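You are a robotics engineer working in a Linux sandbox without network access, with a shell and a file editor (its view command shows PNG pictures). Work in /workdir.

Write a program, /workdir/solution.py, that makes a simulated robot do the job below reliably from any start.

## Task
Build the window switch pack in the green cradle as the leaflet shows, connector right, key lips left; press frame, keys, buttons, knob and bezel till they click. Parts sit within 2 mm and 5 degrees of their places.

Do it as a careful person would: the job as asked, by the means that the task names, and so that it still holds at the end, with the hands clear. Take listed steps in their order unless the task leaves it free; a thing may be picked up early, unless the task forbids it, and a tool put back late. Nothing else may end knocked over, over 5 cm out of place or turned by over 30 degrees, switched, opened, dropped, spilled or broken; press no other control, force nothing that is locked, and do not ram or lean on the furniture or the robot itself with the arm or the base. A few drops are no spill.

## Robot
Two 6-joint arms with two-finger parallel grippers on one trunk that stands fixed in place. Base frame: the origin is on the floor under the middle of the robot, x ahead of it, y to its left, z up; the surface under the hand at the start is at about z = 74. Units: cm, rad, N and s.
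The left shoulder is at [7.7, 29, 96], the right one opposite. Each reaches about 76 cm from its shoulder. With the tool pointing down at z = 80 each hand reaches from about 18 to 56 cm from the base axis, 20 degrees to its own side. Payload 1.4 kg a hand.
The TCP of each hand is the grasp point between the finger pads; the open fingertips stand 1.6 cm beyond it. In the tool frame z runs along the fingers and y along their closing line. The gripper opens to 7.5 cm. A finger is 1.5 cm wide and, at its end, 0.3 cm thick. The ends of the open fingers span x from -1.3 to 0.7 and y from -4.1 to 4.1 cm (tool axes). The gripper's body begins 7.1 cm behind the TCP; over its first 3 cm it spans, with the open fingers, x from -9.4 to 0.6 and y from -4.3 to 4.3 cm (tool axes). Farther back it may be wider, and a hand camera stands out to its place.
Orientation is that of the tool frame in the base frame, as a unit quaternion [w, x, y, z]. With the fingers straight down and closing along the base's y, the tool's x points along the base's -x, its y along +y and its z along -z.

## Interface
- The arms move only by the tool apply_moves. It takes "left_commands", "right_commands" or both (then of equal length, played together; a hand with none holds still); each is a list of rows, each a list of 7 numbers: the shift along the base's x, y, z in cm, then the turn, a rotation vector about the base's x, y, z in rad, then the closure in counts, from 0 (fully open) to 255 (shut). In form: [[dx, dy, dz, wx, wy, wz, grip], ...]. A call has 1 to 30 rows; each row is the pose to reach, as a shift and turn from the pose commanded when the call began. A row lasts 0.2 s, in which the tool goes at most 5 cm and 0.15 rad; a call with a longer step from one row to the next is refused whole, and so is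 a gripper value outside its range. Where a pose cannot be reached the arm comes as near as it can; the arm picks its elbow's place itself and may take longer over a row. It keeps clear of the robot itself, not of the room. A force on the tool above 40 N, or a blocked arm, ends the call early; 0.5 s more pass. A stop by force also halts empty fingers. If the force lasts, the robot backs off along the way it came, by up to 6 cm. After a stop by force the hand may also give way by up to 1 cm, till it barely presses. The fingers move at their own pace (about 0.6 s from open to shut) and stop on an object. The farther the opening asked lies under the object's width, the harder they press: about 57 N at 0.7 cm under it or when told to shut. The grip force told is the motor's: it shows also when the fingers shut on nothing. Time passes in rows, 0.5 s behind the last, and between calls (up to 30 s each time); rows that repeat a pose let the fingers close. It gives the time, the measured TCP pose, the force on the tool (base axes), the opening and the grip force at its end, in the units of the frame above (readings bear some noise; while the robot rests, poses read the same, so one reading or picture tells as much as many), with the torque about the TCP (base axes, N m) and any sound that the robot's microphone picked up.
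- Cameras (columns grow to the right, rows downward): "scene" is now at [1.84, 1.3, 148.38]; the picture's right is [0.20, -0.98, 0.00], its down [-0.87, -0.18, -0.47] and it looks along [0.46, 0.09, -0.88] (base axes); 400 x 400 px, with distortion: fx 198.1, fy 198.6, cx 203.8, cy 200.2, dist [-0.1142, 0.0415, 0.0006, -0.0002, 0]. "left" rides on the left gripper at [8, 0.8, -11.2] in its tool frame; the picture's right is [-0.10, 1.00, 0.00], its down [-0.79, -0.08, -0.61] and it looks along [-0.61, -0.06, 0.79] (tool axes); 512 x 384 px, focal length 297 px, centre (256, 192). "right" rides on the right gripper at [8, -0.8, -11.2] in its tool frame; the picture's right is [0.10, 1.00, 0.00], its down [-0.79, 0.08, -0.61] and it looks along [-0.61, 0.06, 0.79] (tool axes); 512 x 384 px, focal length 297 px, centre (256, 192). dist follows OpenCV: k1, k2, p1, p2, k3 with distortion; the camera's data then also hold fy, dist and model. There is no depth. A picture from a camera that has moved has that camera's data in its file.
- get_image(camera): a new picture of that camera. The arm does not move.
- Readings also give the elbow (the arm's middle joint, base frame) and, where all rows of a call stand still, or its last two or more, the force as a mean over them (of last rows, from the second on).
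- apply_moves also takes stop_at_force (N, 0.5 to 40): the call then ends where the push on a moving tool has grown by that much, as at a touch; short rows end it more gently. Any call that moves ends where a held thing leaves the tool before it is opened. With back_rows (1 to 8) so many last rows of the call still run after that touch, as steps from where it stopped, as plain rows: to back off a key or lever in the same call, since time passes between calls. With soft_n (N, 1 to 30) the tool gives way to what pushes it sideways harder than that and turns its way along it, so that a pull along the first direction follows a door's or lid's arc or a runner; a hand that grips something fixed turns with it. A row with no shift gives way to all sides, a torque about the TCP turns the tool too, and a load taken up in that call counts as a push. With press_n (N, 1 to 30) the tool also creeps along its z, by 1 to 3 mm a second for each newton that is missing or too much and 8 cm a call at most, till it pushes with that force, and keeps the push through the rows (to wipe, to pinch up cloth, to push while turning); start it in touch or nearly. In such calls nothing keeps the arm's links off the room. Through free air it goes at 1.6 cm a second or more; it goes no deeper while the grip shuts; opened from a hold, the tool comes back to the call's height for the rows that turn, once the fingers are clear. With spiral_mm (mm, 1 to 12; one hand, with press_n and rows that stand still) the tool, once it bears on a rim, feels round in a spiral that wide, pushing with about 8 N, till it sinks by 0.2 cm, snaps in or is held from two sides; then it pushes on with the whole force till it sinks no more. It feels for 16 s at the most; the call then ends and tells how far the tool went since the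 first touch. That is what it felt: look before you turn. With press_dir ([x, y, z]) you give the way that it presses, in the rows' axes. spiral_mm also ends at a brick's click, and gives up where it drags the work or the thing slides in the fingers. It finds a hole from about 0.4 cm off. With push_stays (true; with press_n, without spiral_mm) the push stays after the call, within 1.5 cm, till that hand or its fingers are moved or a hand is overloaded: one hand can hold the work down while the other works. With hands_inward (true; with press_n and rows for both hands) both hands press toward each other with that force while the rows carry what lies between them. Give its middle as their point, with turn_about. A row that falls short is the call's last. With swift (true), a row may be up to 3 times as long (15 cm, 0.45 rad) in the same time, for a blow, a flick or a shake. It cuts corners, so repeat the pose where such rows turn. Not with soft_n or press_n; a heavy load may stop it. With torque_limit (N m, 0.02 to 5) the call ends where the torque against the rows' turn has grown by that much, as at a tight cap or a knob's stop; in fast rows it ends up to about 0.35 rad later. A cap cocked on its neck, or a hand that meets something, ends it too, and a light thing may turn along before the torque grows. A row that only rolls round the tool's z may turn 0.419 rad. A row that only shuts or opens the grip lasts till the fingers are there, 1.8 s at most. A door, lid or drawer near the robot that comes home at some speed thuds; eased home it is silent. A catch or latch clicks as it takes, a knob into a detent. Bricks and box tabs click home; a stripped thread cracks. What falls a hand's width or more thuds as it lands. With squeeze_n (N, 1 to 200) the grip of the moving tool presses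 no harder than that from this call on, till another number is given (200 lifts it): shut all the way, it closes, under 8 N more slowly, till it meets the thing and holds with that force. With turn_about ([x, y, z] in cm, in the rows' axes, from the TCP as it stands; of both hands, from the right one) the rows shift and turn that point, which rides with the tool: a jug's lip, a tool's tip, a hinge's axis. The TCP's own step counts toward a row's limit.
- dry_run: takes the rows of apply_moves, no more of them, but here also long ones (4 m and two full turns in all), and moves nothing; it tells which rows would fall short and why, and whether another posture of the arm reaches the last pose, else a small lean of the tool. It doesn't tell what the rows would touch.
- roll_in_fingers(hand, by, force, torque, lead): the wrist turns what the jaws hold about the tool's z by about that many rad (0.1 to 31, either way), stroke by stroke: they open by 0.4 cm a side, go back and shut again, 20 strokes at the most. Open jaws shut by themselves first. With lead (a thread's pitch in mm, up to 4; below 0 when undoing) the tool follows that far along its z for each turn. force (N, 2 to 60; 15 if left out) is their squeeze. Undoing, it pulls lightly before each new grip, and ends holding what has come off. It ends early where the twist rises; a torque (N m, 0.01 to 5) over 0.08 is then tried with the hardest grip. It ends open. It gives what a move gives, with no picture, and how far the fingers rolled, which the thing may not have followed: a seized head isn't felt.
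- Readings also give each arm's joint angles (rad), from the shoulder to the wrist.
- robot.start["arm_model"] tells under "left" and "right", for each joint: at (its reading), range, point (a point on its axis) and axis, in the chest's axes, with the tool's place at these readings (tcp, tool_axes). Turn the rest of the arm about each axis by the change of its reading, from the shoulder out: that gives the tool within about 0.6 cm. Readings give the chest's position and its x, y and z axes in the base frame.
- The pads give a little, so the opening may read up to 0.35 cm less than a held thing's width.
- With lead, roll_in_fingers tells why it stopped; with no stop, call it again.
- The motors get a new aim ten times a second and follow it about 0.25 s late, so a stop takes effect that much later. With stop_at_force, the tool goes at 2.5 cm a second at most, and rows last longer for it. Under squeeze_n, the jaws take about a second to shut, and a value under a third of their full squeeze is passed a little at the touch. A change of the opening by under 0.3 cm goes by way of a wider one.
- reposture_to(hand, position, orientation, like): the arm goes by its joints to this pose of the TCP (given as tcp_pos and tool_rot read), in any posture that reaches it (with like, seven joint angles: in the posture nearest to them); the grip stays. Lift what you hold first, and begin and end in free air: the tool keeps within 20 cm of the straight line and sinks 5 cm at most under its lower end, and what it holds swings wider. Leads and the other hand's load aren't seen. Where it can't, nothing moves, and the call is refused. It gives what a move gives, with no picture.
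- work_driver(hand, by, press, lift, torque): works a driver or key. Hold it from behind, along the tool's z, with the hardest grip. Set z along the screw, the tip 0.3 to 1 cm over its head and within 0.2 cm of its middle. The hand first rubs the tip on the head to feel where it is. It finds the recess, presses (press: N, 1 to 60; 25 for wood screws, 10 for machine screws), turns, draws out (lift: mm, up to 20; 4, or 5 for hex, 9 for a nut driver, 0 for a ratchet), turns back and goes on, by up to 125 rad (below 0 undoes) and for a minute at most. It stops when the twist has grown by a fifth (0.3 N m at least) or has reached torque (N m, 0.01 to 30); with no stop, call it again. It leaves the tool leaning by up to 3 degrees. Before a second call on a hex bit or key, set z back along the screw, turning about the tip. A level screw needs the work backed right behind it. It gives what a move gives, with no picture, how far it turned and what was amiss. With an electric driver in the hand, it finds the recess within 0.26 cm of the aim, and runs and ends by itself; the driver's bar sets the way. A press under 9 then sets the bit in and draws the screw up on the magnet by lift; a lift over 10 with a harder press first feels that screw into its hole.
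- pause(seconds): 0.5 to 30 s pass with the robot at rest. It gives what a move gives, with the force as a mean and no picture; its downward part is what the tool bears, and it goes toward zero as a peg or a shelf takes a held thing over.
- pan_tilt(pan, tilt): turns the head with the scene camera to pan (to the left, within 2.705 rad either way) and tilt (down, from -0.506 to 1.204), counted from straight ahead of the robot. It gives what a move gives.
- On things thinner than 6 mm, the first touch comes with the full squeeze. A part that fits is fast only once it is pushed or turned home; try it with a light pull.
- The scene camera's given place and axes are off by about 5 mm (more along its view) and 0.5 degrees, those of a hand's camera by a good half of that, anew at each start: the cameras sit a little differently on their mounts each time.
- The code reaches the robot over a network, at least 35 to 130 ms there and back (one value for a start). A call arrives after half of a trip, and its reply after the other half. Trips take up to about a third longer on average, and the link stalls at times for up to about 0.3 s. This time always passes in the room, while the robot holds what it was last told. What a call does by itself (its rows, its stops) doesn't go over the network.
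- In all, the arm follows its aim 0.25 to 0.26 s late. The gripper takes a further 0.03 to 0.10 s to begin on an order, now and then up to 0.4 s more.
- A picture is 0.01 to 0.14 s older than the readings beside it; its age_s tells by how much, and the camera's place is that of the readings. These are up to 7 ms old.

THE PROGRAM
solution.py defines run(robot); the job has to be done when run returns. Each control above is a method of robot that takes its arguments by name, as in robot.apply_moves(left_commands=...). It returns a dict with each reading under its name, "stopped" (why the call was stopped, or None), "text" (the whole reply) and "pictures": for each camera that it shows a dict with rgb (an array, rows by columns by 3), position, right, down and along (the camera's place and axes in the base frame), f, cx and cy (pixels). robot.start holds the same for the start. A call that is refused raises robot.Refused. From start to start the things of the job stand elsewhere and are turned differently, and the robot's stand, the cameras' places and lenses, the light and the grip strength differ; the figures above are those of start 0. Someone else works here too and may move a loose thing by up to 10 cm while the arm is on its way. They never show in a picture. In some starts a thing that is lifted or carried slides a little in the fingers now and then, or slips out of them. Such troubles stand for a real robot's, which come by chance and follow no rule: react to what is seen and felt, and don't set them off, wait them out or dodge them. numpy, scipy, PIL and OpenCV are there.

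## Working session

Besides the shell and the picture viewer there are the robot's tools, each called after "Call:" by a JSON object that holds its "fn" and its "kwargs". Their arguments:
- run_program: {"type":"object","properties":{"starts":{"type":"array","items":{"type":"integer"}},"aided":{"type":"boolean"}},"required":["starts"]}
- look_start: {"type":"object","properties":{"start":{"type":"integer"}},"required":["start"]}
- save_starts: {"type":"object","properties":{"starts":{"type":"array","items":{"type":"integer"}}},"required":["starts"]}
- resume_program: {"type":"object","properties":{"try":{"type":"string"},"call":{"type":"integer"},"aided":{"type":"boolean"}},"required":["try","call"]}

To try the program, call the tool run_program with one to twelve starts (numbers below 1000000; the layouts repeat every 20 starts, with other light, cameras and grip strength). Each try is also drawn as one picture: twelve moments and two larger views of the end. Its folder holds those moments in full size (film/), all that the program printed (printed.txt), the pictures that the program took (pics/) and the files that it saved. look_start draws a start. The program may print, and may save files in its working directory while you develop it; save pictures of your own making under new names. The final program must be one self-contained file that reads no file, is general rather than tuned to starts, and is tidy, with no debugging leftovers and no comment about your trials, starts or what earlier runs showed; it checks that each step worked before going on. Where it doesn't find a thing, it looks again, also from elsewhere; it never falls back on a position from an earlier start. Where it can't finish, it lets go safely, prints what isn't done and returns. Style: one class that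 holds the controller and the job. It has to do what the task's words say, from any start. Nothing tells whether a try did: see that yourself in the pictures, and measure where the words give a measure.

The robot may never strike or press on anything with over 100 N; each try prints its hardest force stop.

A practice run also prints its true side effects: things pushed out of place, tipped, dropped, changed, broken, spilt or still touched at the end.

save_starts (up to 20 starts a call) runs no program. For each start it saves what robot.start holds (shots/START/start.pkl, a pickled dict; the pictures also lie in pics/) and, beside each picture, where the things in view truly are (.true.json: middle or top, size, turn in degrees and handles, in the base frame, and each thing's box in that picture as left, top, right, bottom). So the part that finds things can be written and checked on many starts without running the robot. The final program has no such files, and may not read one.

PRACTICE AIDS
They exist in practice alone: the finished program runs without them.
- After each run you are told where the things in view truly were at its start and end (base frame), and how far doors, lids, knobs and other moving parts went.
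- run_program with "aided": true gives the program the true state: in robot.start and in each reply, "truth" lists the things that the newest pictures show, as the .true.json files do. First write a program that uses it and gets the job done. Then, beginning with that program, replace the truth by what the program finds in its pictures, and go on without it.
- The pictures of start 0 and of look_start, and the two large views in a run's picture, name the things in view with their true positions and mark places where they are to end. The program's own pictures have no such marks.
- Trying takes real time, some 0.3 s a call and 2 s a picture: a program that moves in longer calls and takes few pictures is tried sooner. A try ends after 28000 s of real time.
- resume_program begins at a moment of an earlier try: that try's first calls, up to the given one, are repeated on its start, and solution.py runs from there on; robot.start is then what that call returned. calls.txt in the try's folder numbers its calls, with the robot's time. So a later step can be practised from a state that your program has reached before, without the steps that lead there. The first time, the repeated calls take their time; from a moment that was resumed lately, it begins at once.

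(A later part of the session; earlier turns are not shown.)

```bash
cd /workdir/dev && cat src/c_vis.py
```

```text
# ------------------------------------------------------------------------------------- fitting shapes to pictures

def project(view, points, camera=None):
    """Pixels and depths of points given in the base frame."""
    camera = world(view) if camera is None else camera
    local = (points - camera[:3, 3]) @ camera[:3, :3]
    return local[..., :2] / np.maximum(local[..., 2:], 0.1) * view.focal + view.centre, local[..., 2]


def rays(view, pixels):
    flat = (np.asarray(pixels) - view.centre) / view.focal
    return np.concatenate([flat, np.ones_like(flat[..., :1])], -1) @ world(view)[:3, :3].T


def on_plane(view, pixels, height):
    origin, way = world(view)[:3, 3], rays(view, pixels)
    return origin + way * (height - origin[2]) / np.minimum(way[..., 2:], -1e-3)


def sample(image, pixels):
    grid = np.asarray(pixels, np.float32).reshape(len(pixels), -1, 2)
    values = cv2.remap(image, grid, None, cv2.INTER_LINEAR, borderMode=cv2.BORDER_REPLICATE)
    return values.reshape(pixels.shape[:-1] + image.shape[2:])


def cast(view, things, pixels):
    """What the pixels should show: depth, colour and the index of the thing (-1 for the mat)."""
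    camera, ways = world(view), rays(view, pixels)
    depth, owner = np.full(len(pixels), 1e3), np.full(len(pixels), -1)
    colour = np.tile(np.float32(MAT), (len(pixels), 1))
    u, v = pixels[:, 0].copy(), pixels[:, 1].copy()
    first, last = pixels.min(0), pixels.max(0)
    for index, thing in enumerate(things):
        place = world(thing)
        seen_from = inverse(place) @ camera
        box, ahead = project(view, box_corners(thing.shape), seen_from)
        if ahead.max() < 1 or (box.min(0) > last).any() or (box.max(0) < first).any():
            continue
        for part in thing.shape.solids:
            outline = project(view, part.corners, seen_from)[0]
            (u0, v0), (u1, v1) = outline.min(0), outline.max(0)
            near = np.flatnonzero((u >= u0) & (u <= u1) & (v >= v0) & (v <= v1))
            if not len(near):
                continue
            normals = part.normals @ place[:3, :3].T
            slope = normals @ ways[near].T + 1e-12
            reach = (part.levels - part.normals @ seen_from[:3, 3])[:, None] / slope
            entries = np.where(slope < 0, reach, 0)
            entry = entries.max(0)
            hit = (entry > 0) & (entry < np.where(slope > 0, reach, 1e3).min(0)) & (entry < depth[near])
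            shade = 0.58 + 0.42 * thing.lit * np.maximum(normals[entries[:, hit].argmax(0), 2], -0.4)
            near = near[hit]
            depth[near], owner[near], colour[near] = entry[hit], index, shade[:, None] * part.colour
    return depth, colour, owner


BLOOM = 0.22  # pixels by which a bright face looks larger than it is
ACROSS = np.arange(-3.25, 3.3, 0.5)
WINDOW = np.arange(-4, 4.1, 0.5)
SPREAD = np.exp(-0.5 * ((WINDOW[:, None] - ACROSS[1:] + 0.25) / 1.1) ** 2).astype(np.float32) * 0.181


def probes(view, thing, scene, most=260):
    """The visible pieces of a thing's edges, each with the run of colour that is expected across it."""
    place = world(thing)
    mids, spans = thing.shape.mids, thing.shape.spans
    pixel, depth = project(view, moved(place, mids))
    along = project(view, moved(place, mids + spans / 2))[0] - project(view, moved(place, mids - spans / 2))[0]
    normal = unit(along[:, ::-1] * (1, -1))
    keep = np.flatnonzero((depth > 2) & (norm(along) > 1.2) & (sample(view.usable, pixel) > 0.99))
    things = [thing] + [other for other in scene if other is not thing]
    if len(keep):
        sides = pixel[keep, None] + normal[keep, None] * np.array([-0.1, 0.1])[:, None]
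        far, colour, _ = cast(view, things, sides.reshape(-1, 2))
        in_front = np.abs(far.reshape(-1, 2).min(1) - depth[keep]) < 0.006 * depth[keep]
        keep = keep[in_front & (norm(colour[::2] - colour[1::2]) > 22)]
    if not len(keep):
        return None
    keep = keep[np.linspace(0, len(keep) - 1, min(most, len(keep))).astype(int)]
    line = pixel[keep, None] + normal[keep, None] * ACROSS[:, None]
    far, colour, owner = (a.reshape(len(keep), len(ACROSS), *a.shape[1:]) for a in cast(view, things, line.reshape(-1, 2)))
    steps = np.diff(colour, axis=1)
    foreign = np.where(far[:, 1:] < far[:, :-1], owner[:, 1:], owner[:, :-1]) != 0
    foreign[:, len(ACROSS) // 2 - 1] = False
    jump = steps[:, len(ACROSS) // 2 - 1]
    hue_change = norm(unit(colour[:, len(ACROSS) // 2 - 1] + 25) - unit(colour[:, len(ACROSS) // 2] + 25))
    muting = np.float32(np.clip(3 * hue_change, 0, 0.7))[:, None, None]
    template = SPREAD @ (steps - muting * steps.mean(2, keepdims=True))
    strength = np.sqrt((template ** 2).sum((1, 2))) + 1e-3
    return Record(view=view, thing=thing, index=keep, points=mids[keep], pixel=pixel[keep], normal=normal[keep],
                  along=along[keep], jump=jump, muting=muting, template=template / strength[:, None, None], strength=strength,
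                  crowding=(norm(steps) * foreign).sum(1) / (norm(jump) + 1))


def match(probe, reach):
    """Looks for each piece of edge within reach pixels across it; notes where it lies and how well it agrees."""
    shifts = np.arange(-reach - 0.5, reach + 0.6, 0.5)
    across = np.arange(len(shifts) + len(WINDOW) + 5) * 0.5 + shifts[0] + WINDOW[0] - 1.5
    grid = (probe.pixel[:, None, None] + probe.normal[:, None, None] * across[:, None]
            + probe.along[:, None, None] * np.linspace(-0.32, 0.32, 5)[:, None, None])
    run = sample(probe.view.image, grid).mean(1)
    run -= probe.muting * run.mean(2, keepdims=True)
    slope = ndimage.gaussian_filter1d(run, 1.2, axis=1, order=1, mode="nearest")[:, 3:-3]
    likeness = np.einsum("nsck,nkc->ns", sliding_window_view(slope, len(WINDOW), axis=1), probe.template)
    support = norm(probe.template)
    support = np.minimum(1, 5 * support / (support.max(1, keepdims=True) + 1e-9))
    energy = np.einsum("nsk,nk->ns", sliding_window_view((slope ** 2).sum(2), len(WINDOW), axis=1), support)
    score = likeness / np.sqrt(energy + (0.15 * probe.strength[:, None]) ** 2 + 6)
    peak = (likeness[:, 1:-1] >= likeness[:, :-2]) & (likeness[:, 1:-1] > likeness[:, 2:])
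    score = np.where(peak, np.clip(score[:, 1:-1], 0, 1), 0)
    best = (score * (1 - 0.25 * (shifts[1:-1] / reach) ** 2)).argmax(1)
    rows = np.arange(len(best))
    before, top, after = (likeness[rows, best + k] for k in range(3))
    probe.shift = shifts[best + 1] + np.clip(0.25 * (after - before) / np.maximum(2 * top - before - after, 1e-6), -0.25, 0.25)
    probe.shift += BLOOM * np.tanh(probe.jump.mean(1) / 40)
    probe.score = score[rows, best]
    probe.target = probe.pixel + probe.normal * probe.shift[:, None]
    variance = 0.25 ** 2 + (3.0 / np.maximum(top, 0.1)) ** 2 + (0.8 * probe.crowding) ** 2 + (1 / norm(probe.along)) ** 2
    probe.weight = np.clip((probe.score - 0.4) / 0.35, 0, 1) / variance
    return probe


def slide(probe, reach):
    """Looks for all pieces of edge together, shifted by up to reach pixels in any direction."""
    view = probe.view
    if not hasattr(view, "slopes"):
        soft = cv2.GaussianBlur(view.image, (0, 0), 1.3)
        view.slopes = np.concatenate([cv2.Sobel(soft, -1, 1, 0), cv2.Sobel(soft, -1, 0, 1)], 2) / 8
        view.slopes *= (view.usable / np.sqrt((view.slopes ** 2).sum(2) + 30))[..., None]
    reach = int(reach)
    padded = np.pad(view.slopes, ((reach, reach), (reach, reach), (0, 0)))
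    wanted = (probe.normal[:, :, None] * unit(probe.jump)[:, None]).reshape(-1, 6).astype(np.float32)
    total = np.zeros((2 * reach + 1,) * 2)
    for (u, v), direction in zip(np.round(probe.pixel).astype(int), wanted):
        total += np.maximum(padded[v:v + 2 * reach + 1, u:u + 2 * reach + 1] @ direction, 0) ** 2
    rows, columns = np.mgrid[-reach:reach + 1, -reach:reach + 1]
    best = (total * (1 - 0.1 * (rows ** 2 + columns ** 2) / reach ** 2)).argmax()
    probe.target = probe.pixel + (columns.flat[best], rows.flat[best])
    probe.weight = np.full(len(wanted), 5 / len(wanted))
    return probe


def adjust(measured, free, tolerance):
    """Moves the free nodes so that the edges fall where they were found. Returns the information gained."""
    size = 6 * len(free)
    stiffness = np.concatenate([1 / np.square(item.sigma) for item in free])
    for scale in (4, 2, 1, 1):
        information, pull = np.zeros((size, size)), np.zeros(size)
        for probe in measured:
            camera, points = world(probe.view), moved(world(probe.thing), probe.points)
            pixel, depth = project(probe.view, points)
            miss = ((probe.target - pixel) * probe.normal).sum(1)
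            slope = np.c_[probe.normal * probe.view.focal, -((pixel - probe.view.centre) * probe.normal).sum(1)]
            slope = slope / depth[:, None] @ camera[:3, :3].T
            jacobian = np.zeros((len(miss), size))
            for k, item in enumerate(free):
                sign = among(item, lineage(probe.thing)) - among(item, lineage(probe.view))
                if sign:
                    place = world(item)
                    jacobian[:, 6 * k:6 * k + 3] = sign * slope @ place[:3, :3]
                    jacobian[:, 6 * k + 3:6 * k + 6] = sign * np.cross(points - place[:3, 3], slope) @ place[:3, :3]
            weight = probe.weight / (1 + (miss / (tolerance * scale)) ** 2) ** 2
            information += jacobian.T @ (jacobian * weight[:, None])
            pull += jacobian.T @ (miss * weight)
        drift = np.concatenate([offset(item.prior, item.local) for item in free])
        step = np.linalg.solve(information + np.diag(stiffness), pull - stiffness * drift)
        for item, change in zip(free, step.reshape(-1, 6)):
            item.local = item.local @ pose(change[:3], change[3:])
    return information


def fit(pairs, free, scene, reaches=(4, 2, 1.5)):
    """Fits the free nodes to the pictures. pairs lists (view, thing); a reach over 6 pixels is searched as a whole.

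    The result tells for each pair the share of its edges that were found, and how many there are in view.
    """
    result = Record(share=np.zeros(len(pairs)), count=np.zeros(len(pairs)), information=np.zeros((6 * len(free),) * 2))
    for reach in reaches:
        found = [probes(view, thing, scene) for view, thing in pairs]
        measured = [(slide if reach > 6 else match)(probe, reach) for probe in found if probe]
        if measured and free:
            result.information = adjust(measured, free, 50 if reach > 6 else 0.3 + 0.4 * reach)
    result.found = found
    for k, probe in enumerate(found):
        if probe:
            pixel, depth = project(probe.view, moved(world(probe.thing), probe.points))
            miss = ((probe.target - pixel) * probe.normal).sum(1) / np.hypot(1, 0.04 * probe.view.focal / depth)
            probe.miss = miss
            worth = np.minimum(norm(probe.jump), 90) * np.minimum(norm(probe.along), 5)
            result.share[k] = np.average(np.clip((probe.score - 0.3) / 0.35, 0, 1) * np.exp(-miss ** 4), weights=worth + 1e-6)
            result.count[k] = len(miss)
    return result
```

```bash
cd /workdir/dev && cat src/d_find.py src/e_kin.py
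```

```text
# ---------------------------------------------------------------------------------------------- finding the parts

def mat_coloured(image):
    red, green, blue = (image[..., k] for k in range(3))
    return (blue > 1.45 * red + 5) & (green > red + 0.45 * (blue - red)) & (green < red + 0.88 * (blue - red))


def picture_view(picture, gains=None):
    """A picture as a node at the camera's given place, with its colours scaled so that the mat looks as it should."""
    image = picture["rgb"].astype(np.float32)
    centre = np.array([picture["cx"], picture["cy"]]) - 0.5
    usable = np.zeros(image.shape[:2], np.float32)
    usable[5:-5, 5:-5] = 1
    if picture.get("dist") is not None:
        lens = np.array([[picture["f"], 0, centre[0]], [0, picture["fy"], centre[1]], [0, 0, 1]])
        ideal = np.array([[picture["f"], 0, centre[0]], [0, picture["f"], centre[1]], [0, 0, 1]])
        image = cv2.undistort(image, lens, np.array(picture["dist"], float), None, ideal)
    small = cv2.resize(image, None, fx=0.25, fy=0.25, interpolation=cv2.INTER_AREA)
    mat = small[mat_coloured(small) & (small[..., 2] > 70)]
    if len(mat) > 150:
        low, high = np.percentile(mat[:, 2], (45, 90))
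        gains = np.float32(MAT) / mat[(mat[:, 2] >= low) & (mat[:, 2] <= high)].mean(0)
        gains[0] = np.clip(np.sqrt(gains[0] * gains[1]), 0.9 * gains[1], 1.1 * gains[1])
    elif gains is None:
        gains = np.ones(3, np.float32)
    axes = squared_up(np.array([picture["right"], picture["down"], picture["along"]]).T)
    return node(pose(picture["position"], axes), image=image * gains, soft=cv2.GaussianBlur(image * gains, (0, 0), 0.7),
                gains=gains, focal=picture["f"], centre=centre, usable=usable)


def silhouettes(view, things, grow=0):
    mask = np.zeros(view.image.shape[:2], np.uint8)
    for thing in things:
        seen_from = inverse(world(thing)) @ world(view)
        for part in thing.shape.solids:
            pixels, depth = project(view, part.corners, seen_from)
            if depth.min() > 0.5:
                cv2.fillConvexPoly(mask, cv2.convexHull(np.round(pixels).astype(np.int32)), 1)
    return cv2.dilate(mask, np.ones((2 * grow + 1,) * 2, np.uint8)) > 0


def shadowed(view, centres, radii, things=()):
    """The pixels that spheres or large things cover."""
    rows, columns = view.image.shape[:2]
    pixels = np.stack(np.meshgrid(np.arange(1.5, columns, 4), np.arange(1.5, rows, 4)), -1)
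    sights = centres - world(view)[:3, 3]
    covered = (unit(rays(view, pixels)) @ sights.T > np.sqrt(np.maximum(norm(sights) ** 2 - radii ** 2, 0))).any(2)
    covered |= cast(view, things, pixels.reshape(-1, 2))[2].reshape(covered.shape) >= 0
    return np.kron(covered, np.ones((4, 4), bool))



def tones(colours):
    """Sorts colours into classes that light and shade do not change: mat, orange, red, green, blue, light, dark."""
    red, green, blue = (colours[..., k] for k in range(3))
    hue = np.argmax([mat_coloured(colours) & (blue > 62),
                     (red > 1.35 * blue + 10) & (red > 1.15 * green) & (green - blue > 0.2 * (red - blue)),
                     (red > 1.3 * green + 10) & (red > 1.2 * blue),
                     (green > 1.2 * red + 8) & (green > 1.1 * blue),
                     (blue > 1.25 * green + 12) & (blue > 1.45 * red + 5) & (blue > 62),
                     np.ones(red.shape, bool)], 0)
    result = np.eye(6, 7, dtype=np.float32)[hue]
    result[..., 6] = result[..., 5] * np.clip((155 - colours.mean(-1)) / 85, 0, 1)
    result[..., 5] -= result[..., 6]
    return result


def agreement(seen, usable, doubt, models, weights):
    """For each shift of each model over the seen tones: the weighted sum of how well they agree, less the doubt."""
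    image = np.concatenate([seen, (1 - doubt - (seen ** 2).sum(-1) / 2)[..., None], seen[..., :1] ** 0], -1) * usable[..., None]
    kernel = np.concatenate([models, models[..., :1] ** 0, -(models ** 2).sum(-1, keepdims=True) / 2], -1) * weights[..., None]
    size = [fft.next_fast_len(n, True) for n in image.shape[-3:-1]]
    spectra = [fft.rfft2(np.moveaxis(layers, -1, -3).astype(np.float32), size) for layers in (image, kernel)]
    sums = fft.irfft2(np.einsum("...kij,...kij->...ij", spectra[0], spectra[1].conj()), size)
    return sums[..., :image.shape[-3] - kernel.shape[-3] + 1, :image.shape[-2] - kernel.shape[-2] + 1]


@functools.cache
def top_view(kind, step):
    """The tones of a shape from above, the same both ways round, and their weights; a strip of mat counts a little."""
    half = np.ceil((np.maximum(SHAPES[kind].high, -SHAPES[kind].low)[:2] + 0.8) / step).astype(int)
    columns, rows = np.meshgrid(*(np.arange(-3 * n - 1, 3 * n + 2) for n in half))
    view = node(pose((0, 0, 300), (np.pi, 0, 0)), focal=900 / step, centre=np.zeros(2))
    colour = cast(view, [node(np.eye(4), shape=SHAPES[kind])], np.c_[columns.ravel(), -rows.ravel()])[1]
    model = tones(colour).reshape(2 * half[1] + 1, 3, -1, 3, 7).mean((1, 3))
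    model = (model + model[::-1, ::-1]) / 2
    weights = model @ (0.5, 1, 1, 3, 1, 1, 1)
    return model, weights / weights.sum()


def flat_candidates(view, kinds, centre, radius, hidden, most=3, step=0.5):
    """Likely places and headings of large flat things, from the picture laid flat on the table."""
    line = np.arange(-radius, radius + step, step)
    grid = np.stack([*np.meshgrid(line, line), np.zeros((len(line),) * 2)], -1)
    sheets = [pose((*centre[:2], TABLE + 1.2), (0, 0, yaw)) for yaw in np.radians(np.arange(0, 180, 7.5))]
    source = cv2.GaussianBlur(np.dstack([tones(view.soft), view.usable * ~hidden]), (0, 0), view.focal / 250)
    projections = (project(view, moved(sheet, grid)) for sheet in sheets)
    flat = np.array([sample(source, pixels) * (depth > 1)[..., None] for pixels, depth in projections])
    found = []
    for kind in kinds:
        model, weights = top_view(kind, step)
        scores = agreement(flat[..., :7], flat[..., 7], 0.55, model, weights)
        peaks = np.argwhere((scores == ndimage.maximum_filter(scores, (3, 9, 17))) & (scores > 0.05))
        places = []
        for k, row, column in peaks[np.argsort(-scores[tuple(peaks.T)])]:
            place = sheets[k] @ pose(grid[row + len(model) // 2, column + model.shape[1] // 2])
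            if len(places) < most and all(norm(place[:2, 3] - other[:2, 3]) > 3.5 for other in places):
                places.append(place)
        found += [(kind, place) for place in places]
    return found


def surroundings(view, bench, hidden):
    """The mat's extent in the bench's frame, and the leaflet and the walls as things to keep clear of."""
    across, away = np.arange(-60, 60, 0.5), np.arange(-40, 64, 0.5)
    grid = np.stack([*np.meshgrid(across, away), np.zeros((len(away), len(across)))], -1)
    pixels = project(view, moved(world(bench), grid))[0]
    colours = sample(view.soft * (view.usable * ~hidden)[..., None], pixels)
    mat = ndimage.binary_opening(mat_coloured(colours) & (colours[..., 2] > 70), np.ones((3, 3)))
    labels = ndimage.label(ndimage.binary_dilation(mat, iterations=4))[0]
    mat &= labels == np.bincount(labels[mat]).argmax()
    low, high = np.percentile(grid[mat][:, :2], (0.3, 99.7), axis=0)
    walls = [block(high[0] + 1, high[0] + 30, -90, 90, -1, 90, MAT), block(-90, 90, high[1] + 6, high[1] + 30, -1, 90, MAT)]
    things = [node(np.eye(4), bench, shape_of([wall], 50)) for wall in walls]

    paper = (colours.min(-1) > 95) & (colours[..., 0] > 0.85 * colours[..., 2]) & (grid[..., 1] > 8)
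    beyond = ndimage.uniform_filter1d(paper * 1.0, 30, axis=0, origin=-15)
    foot = paper & ~np.roll(paper, 1, 0) & np.roll(mat, 3, 0) & (beyond > 0.3)
    x, y = grid[foot & (grid[..., 1] < high[1] - 3)][:, :2].T
    lines = [(slope, level) for slope in np.arange(-0.3, 0.3, 0.015) for level in np.arange(40, 8, -0.25)]
    slope, level = max(lines, key=lambda line: np.exp(-((y - line[0] * x - line[1]) / 0.6) ** 2).sum())
    rows, columns = np.searchsorted(away, level + slope * across) + np.arange(1, 5)[:, None], np.arange(len(across))
    strip = (paper[rows, columns].any(0) * 1.0 - mat[rows[-1], columns]) * (across > low[0]) * (across < high[0])
    middle = across[np.convolve(strip, np.ones(84), "same").argmax()]
    stand = pose((middle - 0.8, level + slope * middle - 1.3, 0), (0, 0, np.arctan(slope))) @ pose(turn=(-0.5, 0, 0))
    return np.array([low, high]), [node(stand, bench, SHAPES["leaflet"])] + things


def resting(kind, turn, middle):
    """Pose of a part that is turned so and lies on a surface, with its middle over the given point of it."""
    corners = box_corners(SHAPES[kind]) @ turn.T
    return pose(np.array(middle) - (*corners.mean(0)[:2], corners[:, 2].min()), turn)


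def ground(things, points):
    """The height of the things, or of the table, under each of some points."""
    middle = points[:, :2].mean(0)
    view = node(pose((*middle, 900), ON_TOP), focal=900 - TABLE, centre=np.zeros(2))
    return np.maximum(900 - cast(view, things, (points[:, :2] - middle) * (1, -1))[0], TABLE)


def bedded(shape, place, things):
    """The pose in which a level part comes to lie on the things under it: tilted so that its middle is lowest."""
    points = moved(place, np.stack(np.meshgrid(*np.linspace(shape.low, shape.high, 28).T), -1).reshape(-1, 3))
    points = points[points[:, 2] < points[:, 2].min() + 0.003]
    middle, slopes = points.mean(0), np.array(list(itertools.product(np.linspace(-0.6, 0.6, 31), repeat=2)))
    levels = (ground(things, points) - slopes @ (points - middle)[:, :2].T).max(1)
    best = (levels + 0.2 * norm(slopes)).argmin()
    return pose((*middle[:2], levels[best]), np.arctan((slopes[best, 1], -slopes[best, 0], 0))) @ pose(-middle) @ place


def leeway(local, shift, turn, rise=0.012, lean=0.004):
    """Sigma, in a thing's own axes, for a thing that may shift and turn on the surface that it lies on."""
    upright = np.abs(local[2, :3]) > 0.7
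    return np.r_[np.where(upright, rise, shift), np.where(upright, turn, lean)]


def surprises(view, scene):
    """For each pixel, how far (0 to 1) its tone is from what the known things and the mat would show there."""
    rows, columns = view.image.shape[:2]
    pixels = np.stack(np.meshgrid(np.arange(0.5, columns, 2), np.arange(0.5, rows, 2)), -1)
    expected = tones(cast(view, scene, pixels.reshape(-1, 2))[1]).reshape(rows // 2, -1, 7).repeat(2, 0).repeat(2, 1)
    seen = tones(view.soft)
    misses = [((seen - np.roll(expected, shift, (0, 1))) ** 2).sum(2) / 2 for shift in itertools.product((-2, 0, 2), repeat=2)]
    return np.min(misses, 0) * (1 - seen[..., 0]) * view.usable


def explained(view, thing):
    """How many more pixels have the expected tone with the thing in the scene than without it."""
    others = [other for other in view.scene if other is not thing]
    return (surprises(view, others) - surprises(view, others + [thing])).sum()


def colour_patches(view, surprise):
    """Unexplained patches of the picture in the colours of small parts: the kinds each may be, its pixel, its radius."""
    seen, patches = tones(view.soft), []
    kinds_by_tone = [["pusher"], ["red button"], ["green button"], ["blue button"], ["silver key", "black key", "knob"]]
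    for kinds, tone in zip(kinds_by_tone, [*cv2.split(seen[..., 1:5]), seen[..., 5] + seen[..., 6]]):
        mask = cv2.morphologyEx((tone * surprise > 0.3).astype(np.uint8), cv2.MORPH_CLOSE, np.ones((3, 3)))
        thickness = cv2.GaussianBlur(cv2.distanceTransform(mask, cv2.DIST_L2, 3), (0, 0), 1)
        for _ in range(40):
            radius, pixel = cv2.minMaxLoc(thickness)[1::2]
            if radius < 1.6:
                break
            patches.append((kinds, np.array(pixel, float), radius))
            cv2.circle(thickness, pixel, int(1.9 * radius + 2), 0, -1)
    return patches


def colour_fits(view, surprise, things, middle, slack=0):
    """For each of some guesses at one spot: how much more of the picture it explains than the known scene (cm2), the
    share of its pixels that have the right tone, and the level shift, of up to slack mm across the sight, that is best.
    """
    camera = world(view)
    sight = middle - camera[:3, 3]
    right = unit(np.cross(camera[:3, 1], sight))
    lens = node(pose(camera[:3, 3], np.array([right, np.cross(unit(sight), right), unit(sight)]).T),
                focal=10 * norm(sight), centre=np.zeros(2))
    half = int(5 * max(norm(thing.shape.high - thing.shape.low) for thing in things)) + 2
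    line = np.arange(-half - slack, half + slack + 1.0)
    grid = np.stack(np.meshgrid(line, line), -1)
    pixels = project(view, camera[:3, 3] + rays(lens, grid))[0]
    seen, usable = tones(sample(view.soft, pixels)), sample(view.usable, pixels)
    casts = [cast(lens, [thing], grid[slack:len(line) - slack, slack:len(line) - slack].reshape(-1, 2)) for thing in things]
    inside = np.array([owner == 0 for _, _, owner in casts], np.float32).reshape(len(things), 2 * half + 1, -1)
    models = tones(np.array([colour for _, colour, _ in casts])).reshape(*inside.shape, 7)
    results = []
    for gains, model, mask in zip(agreement(seen, usable, 0.8 - 0.6 * sample(surprise, pixels), models, inside), models, inside):
        row, column = np.unravel_index(gains.argmax(), gains.shape)
        window = np.s_[row:row + len(mask), column:column + len(mask)]
        right_tone = np.average(1 - ((seen[window] - model) ** 2).sum(2) / 2, weights=mask * usable[window] + 1e-9)
        way = rays(lens, np.array([column - slack, row - slack], float))
        results.append((gains[row, column] / 100, right_tone, way * sight[2] / way[2] - sight))
    return results


def look_alikes(shape):
    """The turns of a small part about its middle after which it fills nearly the same box, as poses in its frame."""
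    turns = [rotation((0, 0, yaw)) @ lie for lie, _ in LIES["key"] for yaw in np.radians(ALL_ROUND)]
    size = shape.high - shape.low
    return [pose(shape.middle, turn) @ pose(-shape.middle) for turn in turns if np.abs(np.abs(turn @ size) - size).max() < 0.15]


def mark_misfits(view, things):
    """For guesses that fill the same box: how badly the marks on their faces agree with the picture."""
    shape, place, line = things[0].shape, world(things[0]), np.linspace(-0.36, 0.36, 29)
    misfits = np.zeros(len(things))
    for axis, side in itertools.product(range(3), BOTH):
        face = np.roll(np.stack([np.full((29, 29), side / 2), *np.meshgrid(line, line)], -1), axis, -1)
        points = moved(place, shape.middle + face * (shape.high - shape.low))
        pixels, facing = project(view, points)[0], side * place[:3, axis] @ unit(world(view)[:3, 3] - points[14, 14])
        if facing > 0.3 and sample(view.usable, pixels).mean() > 0.9:
            expected = np.array([cast(view, [thing], pixels.reshape(-1, 2))[1].sum(1).reshape(29, 29) for thing in things])
            misses = np.log((sample(view.image, pixels).sum(2) + 30) / (ndimage.gaussian_filter(expected, (0, 1.2, 1.2)) + 30))
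            misfits += facing * (misses - ndimage.gaussian_filter(misses, (0, 6, 6), mode="nearest")).var((1, 2))
    return misfits

# ------------------------------------------------------------------------------------------------------ kinematics

TURNING = [0, 1, 3, 4, 5, 6]
STRETCHED = np.array([0, 0, np.pi / 2, 0, np.pi / 2, 0])
STIFFNESS = np.array([8000.0, 8000, 8000, 1000, 1000, 1000])  # N cm per rad
FRICTION = np.array([50, 65, 70, 9, 9, 10.5])  # N cm, without load
DRAG = np.array([[0, -5, -6, 0, 0, 0], [0, -1, -1, 0, 0, 0]]) / 1000  # rad more than that, forth and back
BACKLASH = np.array([2.9, 1.2, 0.4, 0.9, 1.1, 1.1]) / 1000
FLEX = np.array([0, 0.5, 0, 7, 4, 0]) / 1000  # rad per N m, unseen by the motors


def chain(links, joints):
    """Pose of the tool, and a point and the axis of each joint."""
    place, points, axes = np.eye(4), np.empty((6, 3)), np.empty((6, 3))
    for k, (point, axis, angle) in enumerate(zip(links.points, links.axes, joints - links.at)):
        points[k], axes[k] = moved(place, point), place[:3, :3] @ axis
        turn = rotation(axis * angle)
        place = place @ pose(point - turn @ point, turn)
    return place @ links.tool, points, axes


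def jacobian(links, joints, point):
    _, points, axes = chain(links, joints)
    return np.vstack([np.cross(axes, point - points).T, axes.T])


def tool_poses(links, joints):
    """Like chain, for many sets of joint angles at once, but only the tool's poses."""
    place = np.eye(4)
    for point, axis, angle in zip(links.points, links.axes, np.moveaxis(joints - links.at, -1, 0)[..., None, None]):
        twist = np.block([[np.cross(np.eye(3), axis), np.cross(point, axis)[:, None]], [np.zeros(4)]])
        place = place @ (np.eye(4) + np.sin(angle) * twist + (1 - np.cos(angle)) * twist @ twist)
    return place @ links.tool


def arm_links(model, chest):
    """The arm's description, with the lengths that its closed inverse needs."""
    links = Record(at=np.array(model["at"])[TURNING], points=np.array(model["point"])[TURNING] + chest,
                   axes=unit(np.array(model["axis"])[TURNING]), limits=np.array(model["range"])[TURNING],
                   tool=pose(np.array(model["tcp"]) + chest, squared_up(np.array(model["tool_axes"]).T)))
    tool, points, axes = chain(links, STRETCHED)
    forearm = points[3] - points[2]
    links.base = np.array([*points[0, :2], points[1, 2]])
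    links.signs = np.sign([axes[0, 2], axes[4, 2], axes[5, 0]])
    links.shoulder, links.upper = points[1, 0] - points[0, 0], points[2, 2] - points[1, 2]
    links.fore, links.crook = norm(forearm), np.arctan2(forearm[2], forearm[0])
    links.wrist = points[4, 0] - points[3, 0]
    links.pivot = moved(inverse(tool), (points[4, 0], points[3, 1], points[3, 2]))
    return links


def solve_joints(links, tools):
    """Joint angles for one tool pose or many, and how far (rad) they stay from the limits; negative if out of reach."""
    pivot = tools[..., :3, :3] @ links.pivot + tools[..., :3, 3] - links.base
    azimuth = np.arctan2(pivot[..., 1], pivot[..., 0])
    cos, sin = np.cos(azimuth)[..., None], np.sin(azimuth)[..., None]
    outward, sideways = cos * tools[..., 0, :3] + sin * tools[..., 1, :3], cos * tools[..., 1, :3] - sin * tools[..., 0, :3]
    dip = np.arctan2(-tools[..., 2, 2], outward[..., 2])
    hinge = np.sin(dip)[..., None] * outward + np.cos(dip)[..., None] * tools[..., 2, :3]
    ahead = norm(pivot[..., :2]) - links.shoulder - links.wrist * np.cos(dip)
    above = pivot[..., 2] + links.wrist * np.sin(dip)
    stretch = (ahead ** 2 + above ** 2 - links.upper ** 2 - links.fore ** 2) / (2 * links.upper * links.fore)
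    bend = np.arccos(np.clip(stretch, -1, 1))
    lean = np.arctan2(ahead, above) - np.arctan2(links.fore * np.sin(bend), links.upper + links.fore * np.cos(bend))
    joints = np.stack([links.signs[0] * azimuth, lean, bend + links.crook, dip + np.pi / 2 - lean - bend - links.crook,
                       np.pi / 2 + links.signs[1] * np.arcsin(np.clip(sideways[..., 2], -1, 1)),
                       links.signs[2] * np.arctan2(hinge[..., 1], -hinge[..., 0])], -1)
    slack = np.minimum(joints - links.limits[:, 0], links.limits[:, 1] - joints).min(-1)
    return joints, np.minimum(slack, bend - 0.2 - np.maximum(stretch - 1, 0))


def weight_torques(links, joints):
    """Rough torque (N m) that the arm's own weight puts on each joint."""
    tool, points, axes = chain(links, joints)
    torques = np.zeros(6)
    for carriers, mass, centre in ((2, 1.3, points[2]), (3, 0.9, points[3]), (4, 0.5, moved(tool, links.pivot)),
                                   (6, 0.8, moved(tool, (-4, 0, -10)))):
        lever = centre - points[:carriers]
        torques[:carriers] += 0.0981 * mass * (axes[:carriers, 1] * lever[:, 0] - axes[:carriers, 0] * lever[:, 1])
    return torques


def tool_turn(yaw, pitch):
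    """Fingers down, the camera looking along yaw, then the fingertips swung forward by pitch."""
    ahead, side = (np.stack([np.cos(angle), np.sin(angle), 0 * angle], -1) for angle in (yaw, yaw + np.pi / 2))
    cos, sin, up = np.cos(pitch)[..., None], np.sin(pitch)[..., None], np.array([0, 0, 1])
    return np.stack([-cos * ahead - sin * up, side, sin * ahead - cos * up], -1)



def folded_pose(links, outward):
    """The pose of a hand that is drawn back in front of its shoulder, turned away from the other arm by an angle."""
    return pose(links.base, (0, 0, outward * np.sign(links.base[1]))) @ pose((21, 0, 5), tool_turn(0, 0.1))


def arm_spheres(links, tools, joints):
    """Centres and radii of spheres that cover the arm and its hand."""
    azimuth, lean, dip = links.signs[0] * joints[..., 0], joints[..., 1:2], joints[..., 1:4].sum(-1, keepdims=True) - np.pi / 2
    outward, up = np.stack([np.cos(azimuth), np.sin(azimuth), 0 * azimuth], -1), np.array([0, 0, 1])
    elbow = links.base + (links.shoulder + links.upper * np.sin(lean)) * outward + links.upper * np.cos(lean) * up
    wrist = carried(tools, links.pivot[None])[..., 0, :] - links.wrist * (np.cos(dip) * outward - np.sin(dip) * up)
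    forearm = elbow[..., None, :] + np.linspace(0, 1, 6)[:, None] * (wrist - elbow)[..., None, :]
    upper_arm = links.base + np.linspace(0, 0.75, 4)[:, None] * (elbow - links.base)[..., None, :]
    centres = np.concatenate([carried(tools, HAND_SPHERES[:, :3]), forearm, upper_arm], -2)
    return centres, np.r_[HAND_SPHERES[:, 3], [5.0] * 10]


def finger_points(gap):
    """Points on the outside of both fingers and on the lowest edges of the palm and the camera, in the tool frame."""
    return np.vstack([(FINGER_SKIN + (0, gap / 2, 0)) * (1, side, 1) for side in BOTH] + [KNUCKLES])


def distance_to(things, points):
    """Distance from each point to the nearest of the things, never too large; negative inside."""
    nearest = np.full(points.shape[:-1], 99.0)
    for thing in things:
        low, high, local = thing.shape.low, thing.shape.high, moved(inverse(world(thing)), points)
        beyond = np.abs(local - (low + high) / 2) - (high - low) / 2
        distance = np.array(norm(np.maximum(beyond, 0)) + np.minimum(beyond.max(-1), 0))
        near = distance < 1.5
        if near.any():
            to_solids = [(local[near] @ part.normals.T - part.levels).max(-1) for part in thing.shape.solids]
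            distance[near] = np.maximum(distance[near], np.min(to_solids, 0))
        nearest = np.minimum(nearest, distance)
    return nearest


def eased(length):
    """Fractions of a way in steps of at most 1 / length, with a gentle start and end."""
    speeds = np.r_[0.5, np.ones(int(max(length - 0.35, 0))), 0.6, 0.25] if length > 0.4 else np.array([0.7, 0.3])
    return np.cumsum(speeds) / speeds.sum()


def line_between(start, end, step):
    change = offset(start, end)
    return np.array([start @ pose(change[:3] * part, change[3:] * part)
                     for part in eased(max(norm(change[:3]) / step, norm(change[3:]) / 0.12))])


def cheapest(costs, extra):
    """Cost and index of the cheapest option. extra(*index) is a further cost, worked out only where it can matter."""
    best = (np.inf, (0,) * costs.ndim)
    for index in zip(*np.unravel_index(np.argsort(costs, axis=None)[:400], costs.shape)):
        if costs[index] >= best[0]:
            break
        best = min(best, (costs[index] + extra(*index), index))
    return best


# ----------------------------------------------------------------------------------------------------------- grips

@functools.cache
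def grips_on(kind):
    """The ways to hold a part: tool poses in its frame, widths, costs, and whether it can be built in so."""
    grips = []
    for rank, (places, facings, width, top, bites) in enumerate(HANDLES[kind.split()[-1]]):
        for place, facing, bite, pitch in itertools.product(places, np.radians(facings), bites, np.radians(np.arange(-30, 51, 5))):
            (x, y), turn = np.append(place, 0)[:2], tool_turn(facing, pitch)
            tip = turn @ (0.3 * np.clip(pitch / 0.45, -1, 1), 0, FINGER_END - 0.35)
            lowest = FINGER_END * np.cos(pitch) + FINGER_HALF * abs(np.sin(pitch))
            cost = (bites[0] - bite) * (2 + 12 * abs(pitch)) + 0.04 * abs(x) + abs(y) + 0.8 * (rank > 1)
            grips.append((pose((x - tip[0], y - tip[1], top - bite + lowest), turn), width, cost, rank == 0))
    if kind not in LONG:
        low, high = SHAPES[kind].low, SHAPES[kind].high
        sides = [rotation((0, 0, yaw)) for yaw in np.radians(ALL_ROUND)] + [ON_SIDE, ON_SIDE.T]
        for side, pitch, rise in itertools.product(sides, np.radians(np.arange(5, 360, 15)), (0, 0.3) if kind == "pusher" else (0,)):
            turn, middle = side @ tool_turn(0, pitch), (low + high) / 2 + (0, 0, rise)
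            room = ((high - low) / 2 - FINGER_HALF * np.abs(turn[:, 0])) / np.abs(turn[:, 2]).clip(0.01)
            depth = min(0.4, room[np.abs(turn[:, 2]) > 0.6].min())
            grips.append((pose(middle + turn[:, 2] * (depth - FINGER_END), turn), abs(turn[:, 1] @ (high - low)),
                          0.2 + 0.4 * ("key" in kind and abs(turn[1, 1]) < 0.5), False))
    return Record(**dict(zip(("tools", "widths", "costs", "final"), map(np.array, zip(*grips)))))
```

```bash
cd /workdir/dev && cat src/f_move.py
```

```text
# --------------------------------------------------------------------------------------------------------- the job

OPEN = 7.5
NARROW = 0.6
CLEAR, CRUISE = TABLE + 5.5, TABLE + 8  # heights that are safe at rest and on the move
HOVER = 2.6  # over a grip, where the hand stops to look at the part
FAR = 66  # from a shoulder; beyond this few grips are within reach
REGRIP = 1.2  # the cost of putting a part down and taking it anew
HAND_SIGMA = np.array([0.06, 0.06, 0.06, 0.003, 0.003, 0.003])  # how far a calibrated hand strays from its readings


class Setback(Exception):
    """A step did not work out; the job looks again and tries anew."""


class SwitchPackBuilder:
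    """Drives both arms by what the cameras show, and builds the pack."""

    def __init__(self, robot):
        self.robot = robot
        self.snaps = self.pops = self.setbacks = 0
        self.arms = []
        for name in ("left", "right"):
            links = arm_links(robot.start["arm_model"][name], np.round(robot.start["chest position"]))
            self.arms.append(Record(name=name, links=links, opening=OPEN, held=None, adrift=True, gains=None,
                                    zero=np.zeros(6), stand_error=np.zeros(5), stand=np.eye(4), trim=np.eye(4),
                                    lead=np.zeros(6), drag=DRAG.copy(), moves=np.zeros((2, 6)), views=[]))
        self.note(robot.start)
        for arm in self.arms:
            camera = picture_view(robot.start["pictures"][arm.name]).local
            arm.mount = node(inverse(chain(arm.links, arm.joints)[0]) @ camera, sigma=[0.25, 0.25, 0.4] + [0.003] * 3)
            arm.aim, arm.folded = arm.joints, folded_pose(arm.links, 0)
        self.bench = self.cradle = self.mat = self.doubt = self.clutter = self.promise = self.bare = None
        self.room = [node(np.eye(4), shape=SHAPES["chest"])]
        self.things, self.built, self.sightings, self.failures = [], [], [], []
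        self.random = np.random.default_rng(0)

    # ------------------------------------------------------------------------------------------------------ moving

    def other(self, arm):
        return self.arms[arm is self.arms[0]]

    def note(self, reply):
        """Takes in the readings and counts clicks. The joint angles are rounded, so they are trimmed to the position."""
        self.reply = reply
        self.snaps += reply.get("heard", "").count("snap")
        self.pops += reply.get("heard", "").count("pop")
        for arm in self.arms:
            joints, tcp = np.array(reply[arm.name + "_joint angles"])[TURNING], np.array(reply[arm.name + "_tcp_pos"])
            lever = jacobian(arm.links, joints, tcp)[:3]
            miss = tcp - chain(arm.links, joints)[0][:3, 3]
            arm.joints = joints + lever.T @ np.linalg.solve(lever @ lever.T + 100 * np.eye(3), miss)
            arm.gap = reply[arm.name + "_finger_gap"]

    def tool(self, arm):
        """Where the hand truly is, as far as is known."""
        joints = arm.joints + arm.zero + FLEX * weight_torques(arm.links, arm.joints) - BACKLASH * arm.lead
        return arm.stand @ chain(arm.links, joints)[0] @ arm.trim

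    def readings_for(self, arm, tool):
        joints = self.reach(arm, tool @ inverse(arm.trim))[0]
        return joints - FLEX * weight_torques(arm.links, joints)

    def reach(self, arm, tools):
        """Joint angles for true tool poses, how far they stay from their limits, and the elbow's bend."""
        joints, slack = solve_joints(arm.links, inverse(arm.stand) @ tools)
        joints = joints - arm.zero
        limits = np.minimum(joints - arm.links.limits[:, 0], arm.links.limits[:, 1] - joints).min(-1)
        return joints, np.where(slack > -0.1, limits, -1), joints[..., 2] - arm.links.crook

    def friction(self, arm, joints):
        """How far each joint trails its aim."""
        return (FRICTION + 15 * np.abs(weight_torques(arm.links, joints))) / STIFFNESS

    def send(self, arm, aims):
        """Sends aims for the joints, one a row, with more rows between them where a step would be too long."""
        def steps(a, b):
            step = offset(chain(arm.links, a)[0], chain(arm.links, b)[0])
            stops = np.linspace(a, b, int(max(norm(step[:3]) / 4.9, norm(step[3:]) / 0.147, np.abs(b - a).max() / 0.2)) + 2)
            return [b] if len(stops) == 2 else [aim for pair in itertools.pairwise(stops) for aim in steps(*pair)]

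        lowest = np.maximum(arm.links.limits[:, 0] + 0.01, np.where(np.arange(6) == 2, arm.links.crook + 0.15, -9))
        aims = [arm.aim, *np.clip(aims, lowest, arm.links.limits[:, 1] - 0.01)]
        aims = [aim for pair in itertools.pairwise(aims) for aim in steps(*pair)]
        for batch in np.array_split(aims, (len(aims) + 29) // 30):
            start, *goals = (chain(arm.links, aim)[0] for aim in [arm.aim, *batch])
            rows = [[*map(float, goal[:3, 3] - start[:3, 3]), *map(float, rotvec(goal[:3, :3] @ start[:3, :3].T)),
                     round(255 * (1 - arm.opening / OPEN))] for goal in goals]
            self.note(self.robot.apply_moves(**{arm.name + "_commands": rows}))
            arm.aim = batch[-1]
            if self.reply["stopped"] or any("out of reach" in key for key in self.reply):
                for halted in self.arms if self.reply["stopped"] else [arm]:
                    halted.aim, halted.adrift = halted.joints, True
                raise Setback(f"the {arm.name} arm stopped short: {self.reply['stopped'] or 'out of reach'}")

    def anchor(self, arm):
        """Rows count from the last aim; this sets that aim to a known pose."""
        joints, tool = arm.joints, chain(arm.links, arm.joints)[0]
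        turn = rotvec(tool[:3, :3])
        quaternion = [np.cos(norm(turn) / 2), *unit(turn) * np.sin(norm(turn) / 2)]
        self.note(self.robot.reposture_to(hand=arm.name, position=tool[:3, 3].tolist(), orientation=[*map(float, quaternion)],
                                          like=self.reply[arm.name + "_joint angles"]))
        arm.aim, arm.adrift = joints, False

    def follow(self, arm, tools, rest=1):
        """Leads the hand through true poses in free air. Each joint is aimed ahead by what its friction holds it back;
        what it still falls short by tunes the next moves.
        """
        aims, last, lead, run = [], arm.joints - BACKLASH * arm.lead, arm.lead, np.zeros(6)
        for tool in tools:
            joints = self.readings_for(arm, tool)
            lead = np.clip(lead + (joints - last) / 0.002, -1, 1)
            aims.append(joints + lead * (BACKLASH + self.friction(arm, joints) + np.where(lead > 0, *arm.drag)))
            last, run = joints, run * (run * (joints - last) > 0) + joints - last
        self.send(arm, aims + aims[-1:] * rest)
        telling = np.array([run > 0.02, run < -0.02]) & (not arm.adrift)
        arm.lead, arm.moves = lead, arm.moves + telling
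        short = np.clip((last + BACKLASH * lead - arm.joints) * lead, -0.01, 0.01)
        arm.drag += telling * short / np.minimum(arm.moves + 2, 10)

    def glide(self, arm, target, step=0.45):
        """A slow straight move."""
        self.follow(arm, line_between(self.tool(arm), target, step))

    def margins(self, arm, tools):
        """For each tool pose, what the arm has to spare (cm) toward the room, the other arm and its joints' limits."""
        return np.array([self.clearance(arm, tools) - 1.5, self.separation(arm, tools) - 3, 20 * self.reach(arm, tools)[1]])

    def best_route(self, arm, target):
        """The lowest and straightest route that is within reach and keeps clear of the room and of the other arm."""
        @functools.cache
        def route(level, side):
            return self.route(arm, target, CRUISE + (0, 5, 12)[level], (0, 10, -10)[side])

        def trouble(*choice):
            shortfall = (2, 1, 2) @ np.maximum(-self.margins(arm, route(*choice)), 0)
            return shortfall.max() + 0.05 * shortfall.sum()

        return route(*cheapest(np.add.outer((0, 0.2, 0.4), (0, 0.4, 0.4)), trouble)[1])

    def is_clear(self, arm, target):
        """Whether the route to a pose keeps off the other arm, or at least comes no nearer to it."""
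        separation = self.separation(arm, self.best_route(arm, target))
        return separation.min() > min(separation[0] - 0.5, 0.7)

    def nudge(self, arm, steps):
        """Turns single joints by a few mrad with a short pulse, while friction holds the others."""
        way, friction = np.sign(steps), self.friction(arm, arm.joints)
        lead = np.where(way != 0, 0.8 * way, np.clip(arm.lead, -0.8, 0.8))
        steps = steps + BACKLASH * (lead - arm.lead)
        hold = arm.joints + lead * friction * (0.6, 0, 0, 0.25, 0.6, 0.6)
        pulse = arm.joints + way * (friction + (np.abs(steps) - (0.0008, 0, 0, 0.0027, 0.0005, 0.0003)) / 0.42)
        self.send(arm, [hold, np.where(way != 0, pulse, hold), hold + steps])
        arm.lead = lead

    def settle(self, arm, target, point, measure, tries=8):
        """Nudges the light joints until the hand is at the target; returns what is left, as a share of what is allowed.

        measure turns the shift of the point (tool frame) and the turn of the hand into such shares.
        """
        scatter, light = np.array([1.5, 0, 0, 2.5, 1.7, 1.7]) / 1000, [0, 3, 4, 5]
        choices = [list(some) for count in range(1, 5) for some in itertools.combinations(light, count)]
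        for left in range(tries, -1, -1):
            tool = self.tool(arm)
            miss = measure @ np.r_[moved(target, point) - moved(tool, point), rotvec(target[:3, :3] @ tool[:3, :3].T)]
            if norm(miss) < 1 or not left:
                break
            lever = measure @ jacobian(arm.links, arm.joints, moved(tool, point))
            best, steps = 0.95 * miss @ miss, np.zeros(6)
            for some in choices:
                part = lever[:, some]
                turns = np.clip(np.linalg.solve(part.T @ part + 600 * np.eye(len(some)), part.T @ miss), -0.018, 0.018)
                cost = norm(miss - part @ turns) ** 2 + 0.15 * ((part * scatter[some]) ** 2).sum() + 600 * turns @ turns
                if cost < best:
                    best, steps = cost, np.eye(6)[:, some] @ turns
            if not steps.any():
                break
            self.nudge(arm, steps)
        return norm(miss)

    def as_read(self, arm, tools):
        """The poses that the robot would read for true ones. It keeps clear of itself by these."""
        return tool_poses(arm.links, self.reach(arm, tools)[0])

    def clearance(self, arm, tools, opening=None):
        """How far the arm stays from the room, from its own shoulder and from the folded other arm, for each tool pose."""
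        (centres, radii), (read, _) = (self.outline(arm, poses, opening) for poses in (tools, self.as_read(arm, tools)))
        distances = np.minimum(distance_to(self.room, centres), distance_to(self.room[:1], read) + 0.3)
        camera = carried(tools, arm.mount.local[None, :3, 3])
        room = np.minimum((distances - radii).min(-1), norm(centres[..., -4:, :] - camera).min(-1) - 9.5)
        near = norm(tools[..., :2, 3] - self.other(arm).folded[:2, 3]) < 30
        room[near] = np.minimum(room[near], self.separation(arm, tools[near], self.other(arm).folded))
        return room

    def separation(self, arm, tools, other_tool=None):
        """How much farther than needed the arm stays from the other one, for each tool pose."""
        def between(own, others):
            (centres, radii), (other_centres, other_radii) = self.outline(arm, own), self.outline(other, others)
            distances = cdist(centres.reshape(-1, 3), other_centres) - 1.25 * other_radii
            return (distances.min(1).reshape(centres.shape[:-1]) - 1.25 * radii).min(-1)

        other = self.other(arm)
        other_tool = self.tool(other) if other_tool is None else other_tool
        return np.minimum(between(tools, other_tool) - 1, between(self.as_read(arm, tools), self.as_read(other, other_tool)) - 2)

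    def outline(self, arm, tools, opening=None):
        """Centres and radii of spheres that cover the arm, from what it holds to the upper arm."""
        centres, radii = arm_spheres(arm.links, tools, solve_joints(arm.links, tools)[0])
        half = (opening or max(arm.opening, arm.gap)) / 2
        tips = np.array([(*corner, 0.3) for corner in self.load_corners(arm)]
                        + [(x, side * half, z, radius) for side in BOTH for x, z, radius in FINGER_SPHERES])
        return np.concatenate([carried(tools, tips[:, :3]), centres], -2), np.r_[tips[:, 3], radii]

    def load_corners(self, arm):
        """The corners of the held part, if any, in the tool frame."""
        return moved(arm.held.local, box_corners(arm.held.shape)) if arm.held else np.zeros((0, 3))

    def route(self, arm, target, height, swerve):
        """Poses from where the hand is: up to the height, across in a bow that swerves so far, and down to the target."""
        points = np.vstack([finger_points(max(arm.opening, arm.gap)), self.load_corners(arm)])

        def lifted(tool):
            return raised(tool, max(0, height - moved(tool, points)[:, 2].min()))

        start = self.tool(arm)
        first, last = lifted(start), lifted(target)
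        way = last[:3, 3] - first[:3, 3]
        bow = swerve * unit(np.cross(way, (0, 0, 1)))
        ends = solve_joints(arm.links, np.array([first, last]))[0]
        turns = [chain(arm.links, ends[0] + (ends[1] - ends[0]) * part)[0] for part in np.linspace(0, 1, 6)]
        length = max(norm(way + 3 * bow) / 4.2, sum(norm(offset(a, b)[3:]) for a, b in zip(turns, turns[1:])) / 0.125)
        across = []
        for part in eased(length):
            swung = chain(arm.links, ends[0] + (ends[1] - ends[0]) * part)[0]
            straight = lifted(pose(first[:3, 3] + way * part + bow * np.sin(np.pi * part), swung[:3, :3]))
            across.append(straight if solve_joints(arm.links, straight)[1] > 0.05 or swerve else lifted(swung))
        up = list(line_between(start, first, 2.5)) if first[2, 3] > start[2, 3] + 0.3 else []
        down = list(line_between(last, target, 1.5)) if last[2, 3] > target[2, 3] else []
        return np.array(up + across + down)

    def back_away(self, arm):
        """Brings a hand that has been stopped into free air: up, and then away from what is near."""
        if self.tool(arm)[2, 3] < CRUISE:
            with contextlib.suppress(Setback):
                self.lift_off(arm, CRUISE + 1 - self.tool(arm)[2, 3])
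        tools = np.array([pose(shift) @ self.tool(arm) for shift in itertools.product((0, 4, -4), (0, 4, -4), (0, 4))])
        self.glide(arm, tools[np.minimum(self.margins(arm, tools), 1).sum(0).argmax()], 1.5)

    def travel(self, arm, target, insist=False):
        """Takes the hand to a pose through free air; the other arm makes way if need be."""
        if not insist and self.separation(arm, np.array([*self.route(arm, target, CRUISE, 0), raised(target, -2.5)])).min() < 3:
            with contextlib.suppress(Setback):
                self.withdraw(self.other(arm))
        if arm.adrift:
            self.back_away(arm)
            with contextlib.suppress(*[self.robot.Refused] * insist):
                self.anchor(arm)
        self.follow(arm, self.best_route(arm, target), 2)

    def withdraw(self, arm):
        """Folds the arm back in front of its shoulder; the other arm goes first if it is in the way."""
        other = self.other(arm)
        if norm(arm.folded[:3, 3] - self.tool(arm)[:3, 3]) > 3:
            if not self.is_clear(arm, arm.folded) and self.is_clear(other, other.folded):
                self.travel(other, other.folded, insist=True)
            self.travel(arm, arm.folded, insist=True)

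    def vantages(self, arm, point, distance, pixel, count=5000):
        """Tool poses within reach from which the hand's camera shows a point at about that distance and pixel.

        With them come the directions from the point to the camera, and a cost for straying and for a long way.
        """
        radial = point - arm.links.base
        turns = tool_turn(np.arctan2(radial[1], radial[0]) + self.random.normal(0, 1, count), self.random.uniform(-0.4, 1.4, count))
        stray = self.random.normal(0, 1, (count, 3))
        sights = unit(np.c_[pixel + stray[:, :2] * (30, 22) - (256, 192), np.full(count, 297)]) * distance * np.exp(0.18 * stray[:, 2:])
        tools = np.tile(np.eye(4), (count, 1, 1))
        tools[:, :3, :3], tools[:, :3, 3] = turns, point - np.einsum("nij,nj->ni", turns, moved(arm.mount.local, sights))
        joints, slack, bend = self.reach(arm, tools)
        lowest = np.minimum(tools[:, 2, 3] - 2, (carried(tools, HAND_SPHERES[:, :3])[..., 2] - HAND_SPHERES[:, 3]).min(1))
        good = np.flatnonzero((slack > 0.1) & (bend > 0.45) & (lowest > CLEAR))
        good = good[self.clearance(arm, tools[good]) > 2.5]
        cost = stray ** 2 @ (0.08, 0.08, 0.25) + 0.4 * np.abs(joints - arm.joints).max(1) + 0.3 * np.abs(joints[:, 5])
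        return tools[good], unit(carried(tools[good], arm.mount.local[None, :3, 3])[:, 0] - point), cost[good]
```

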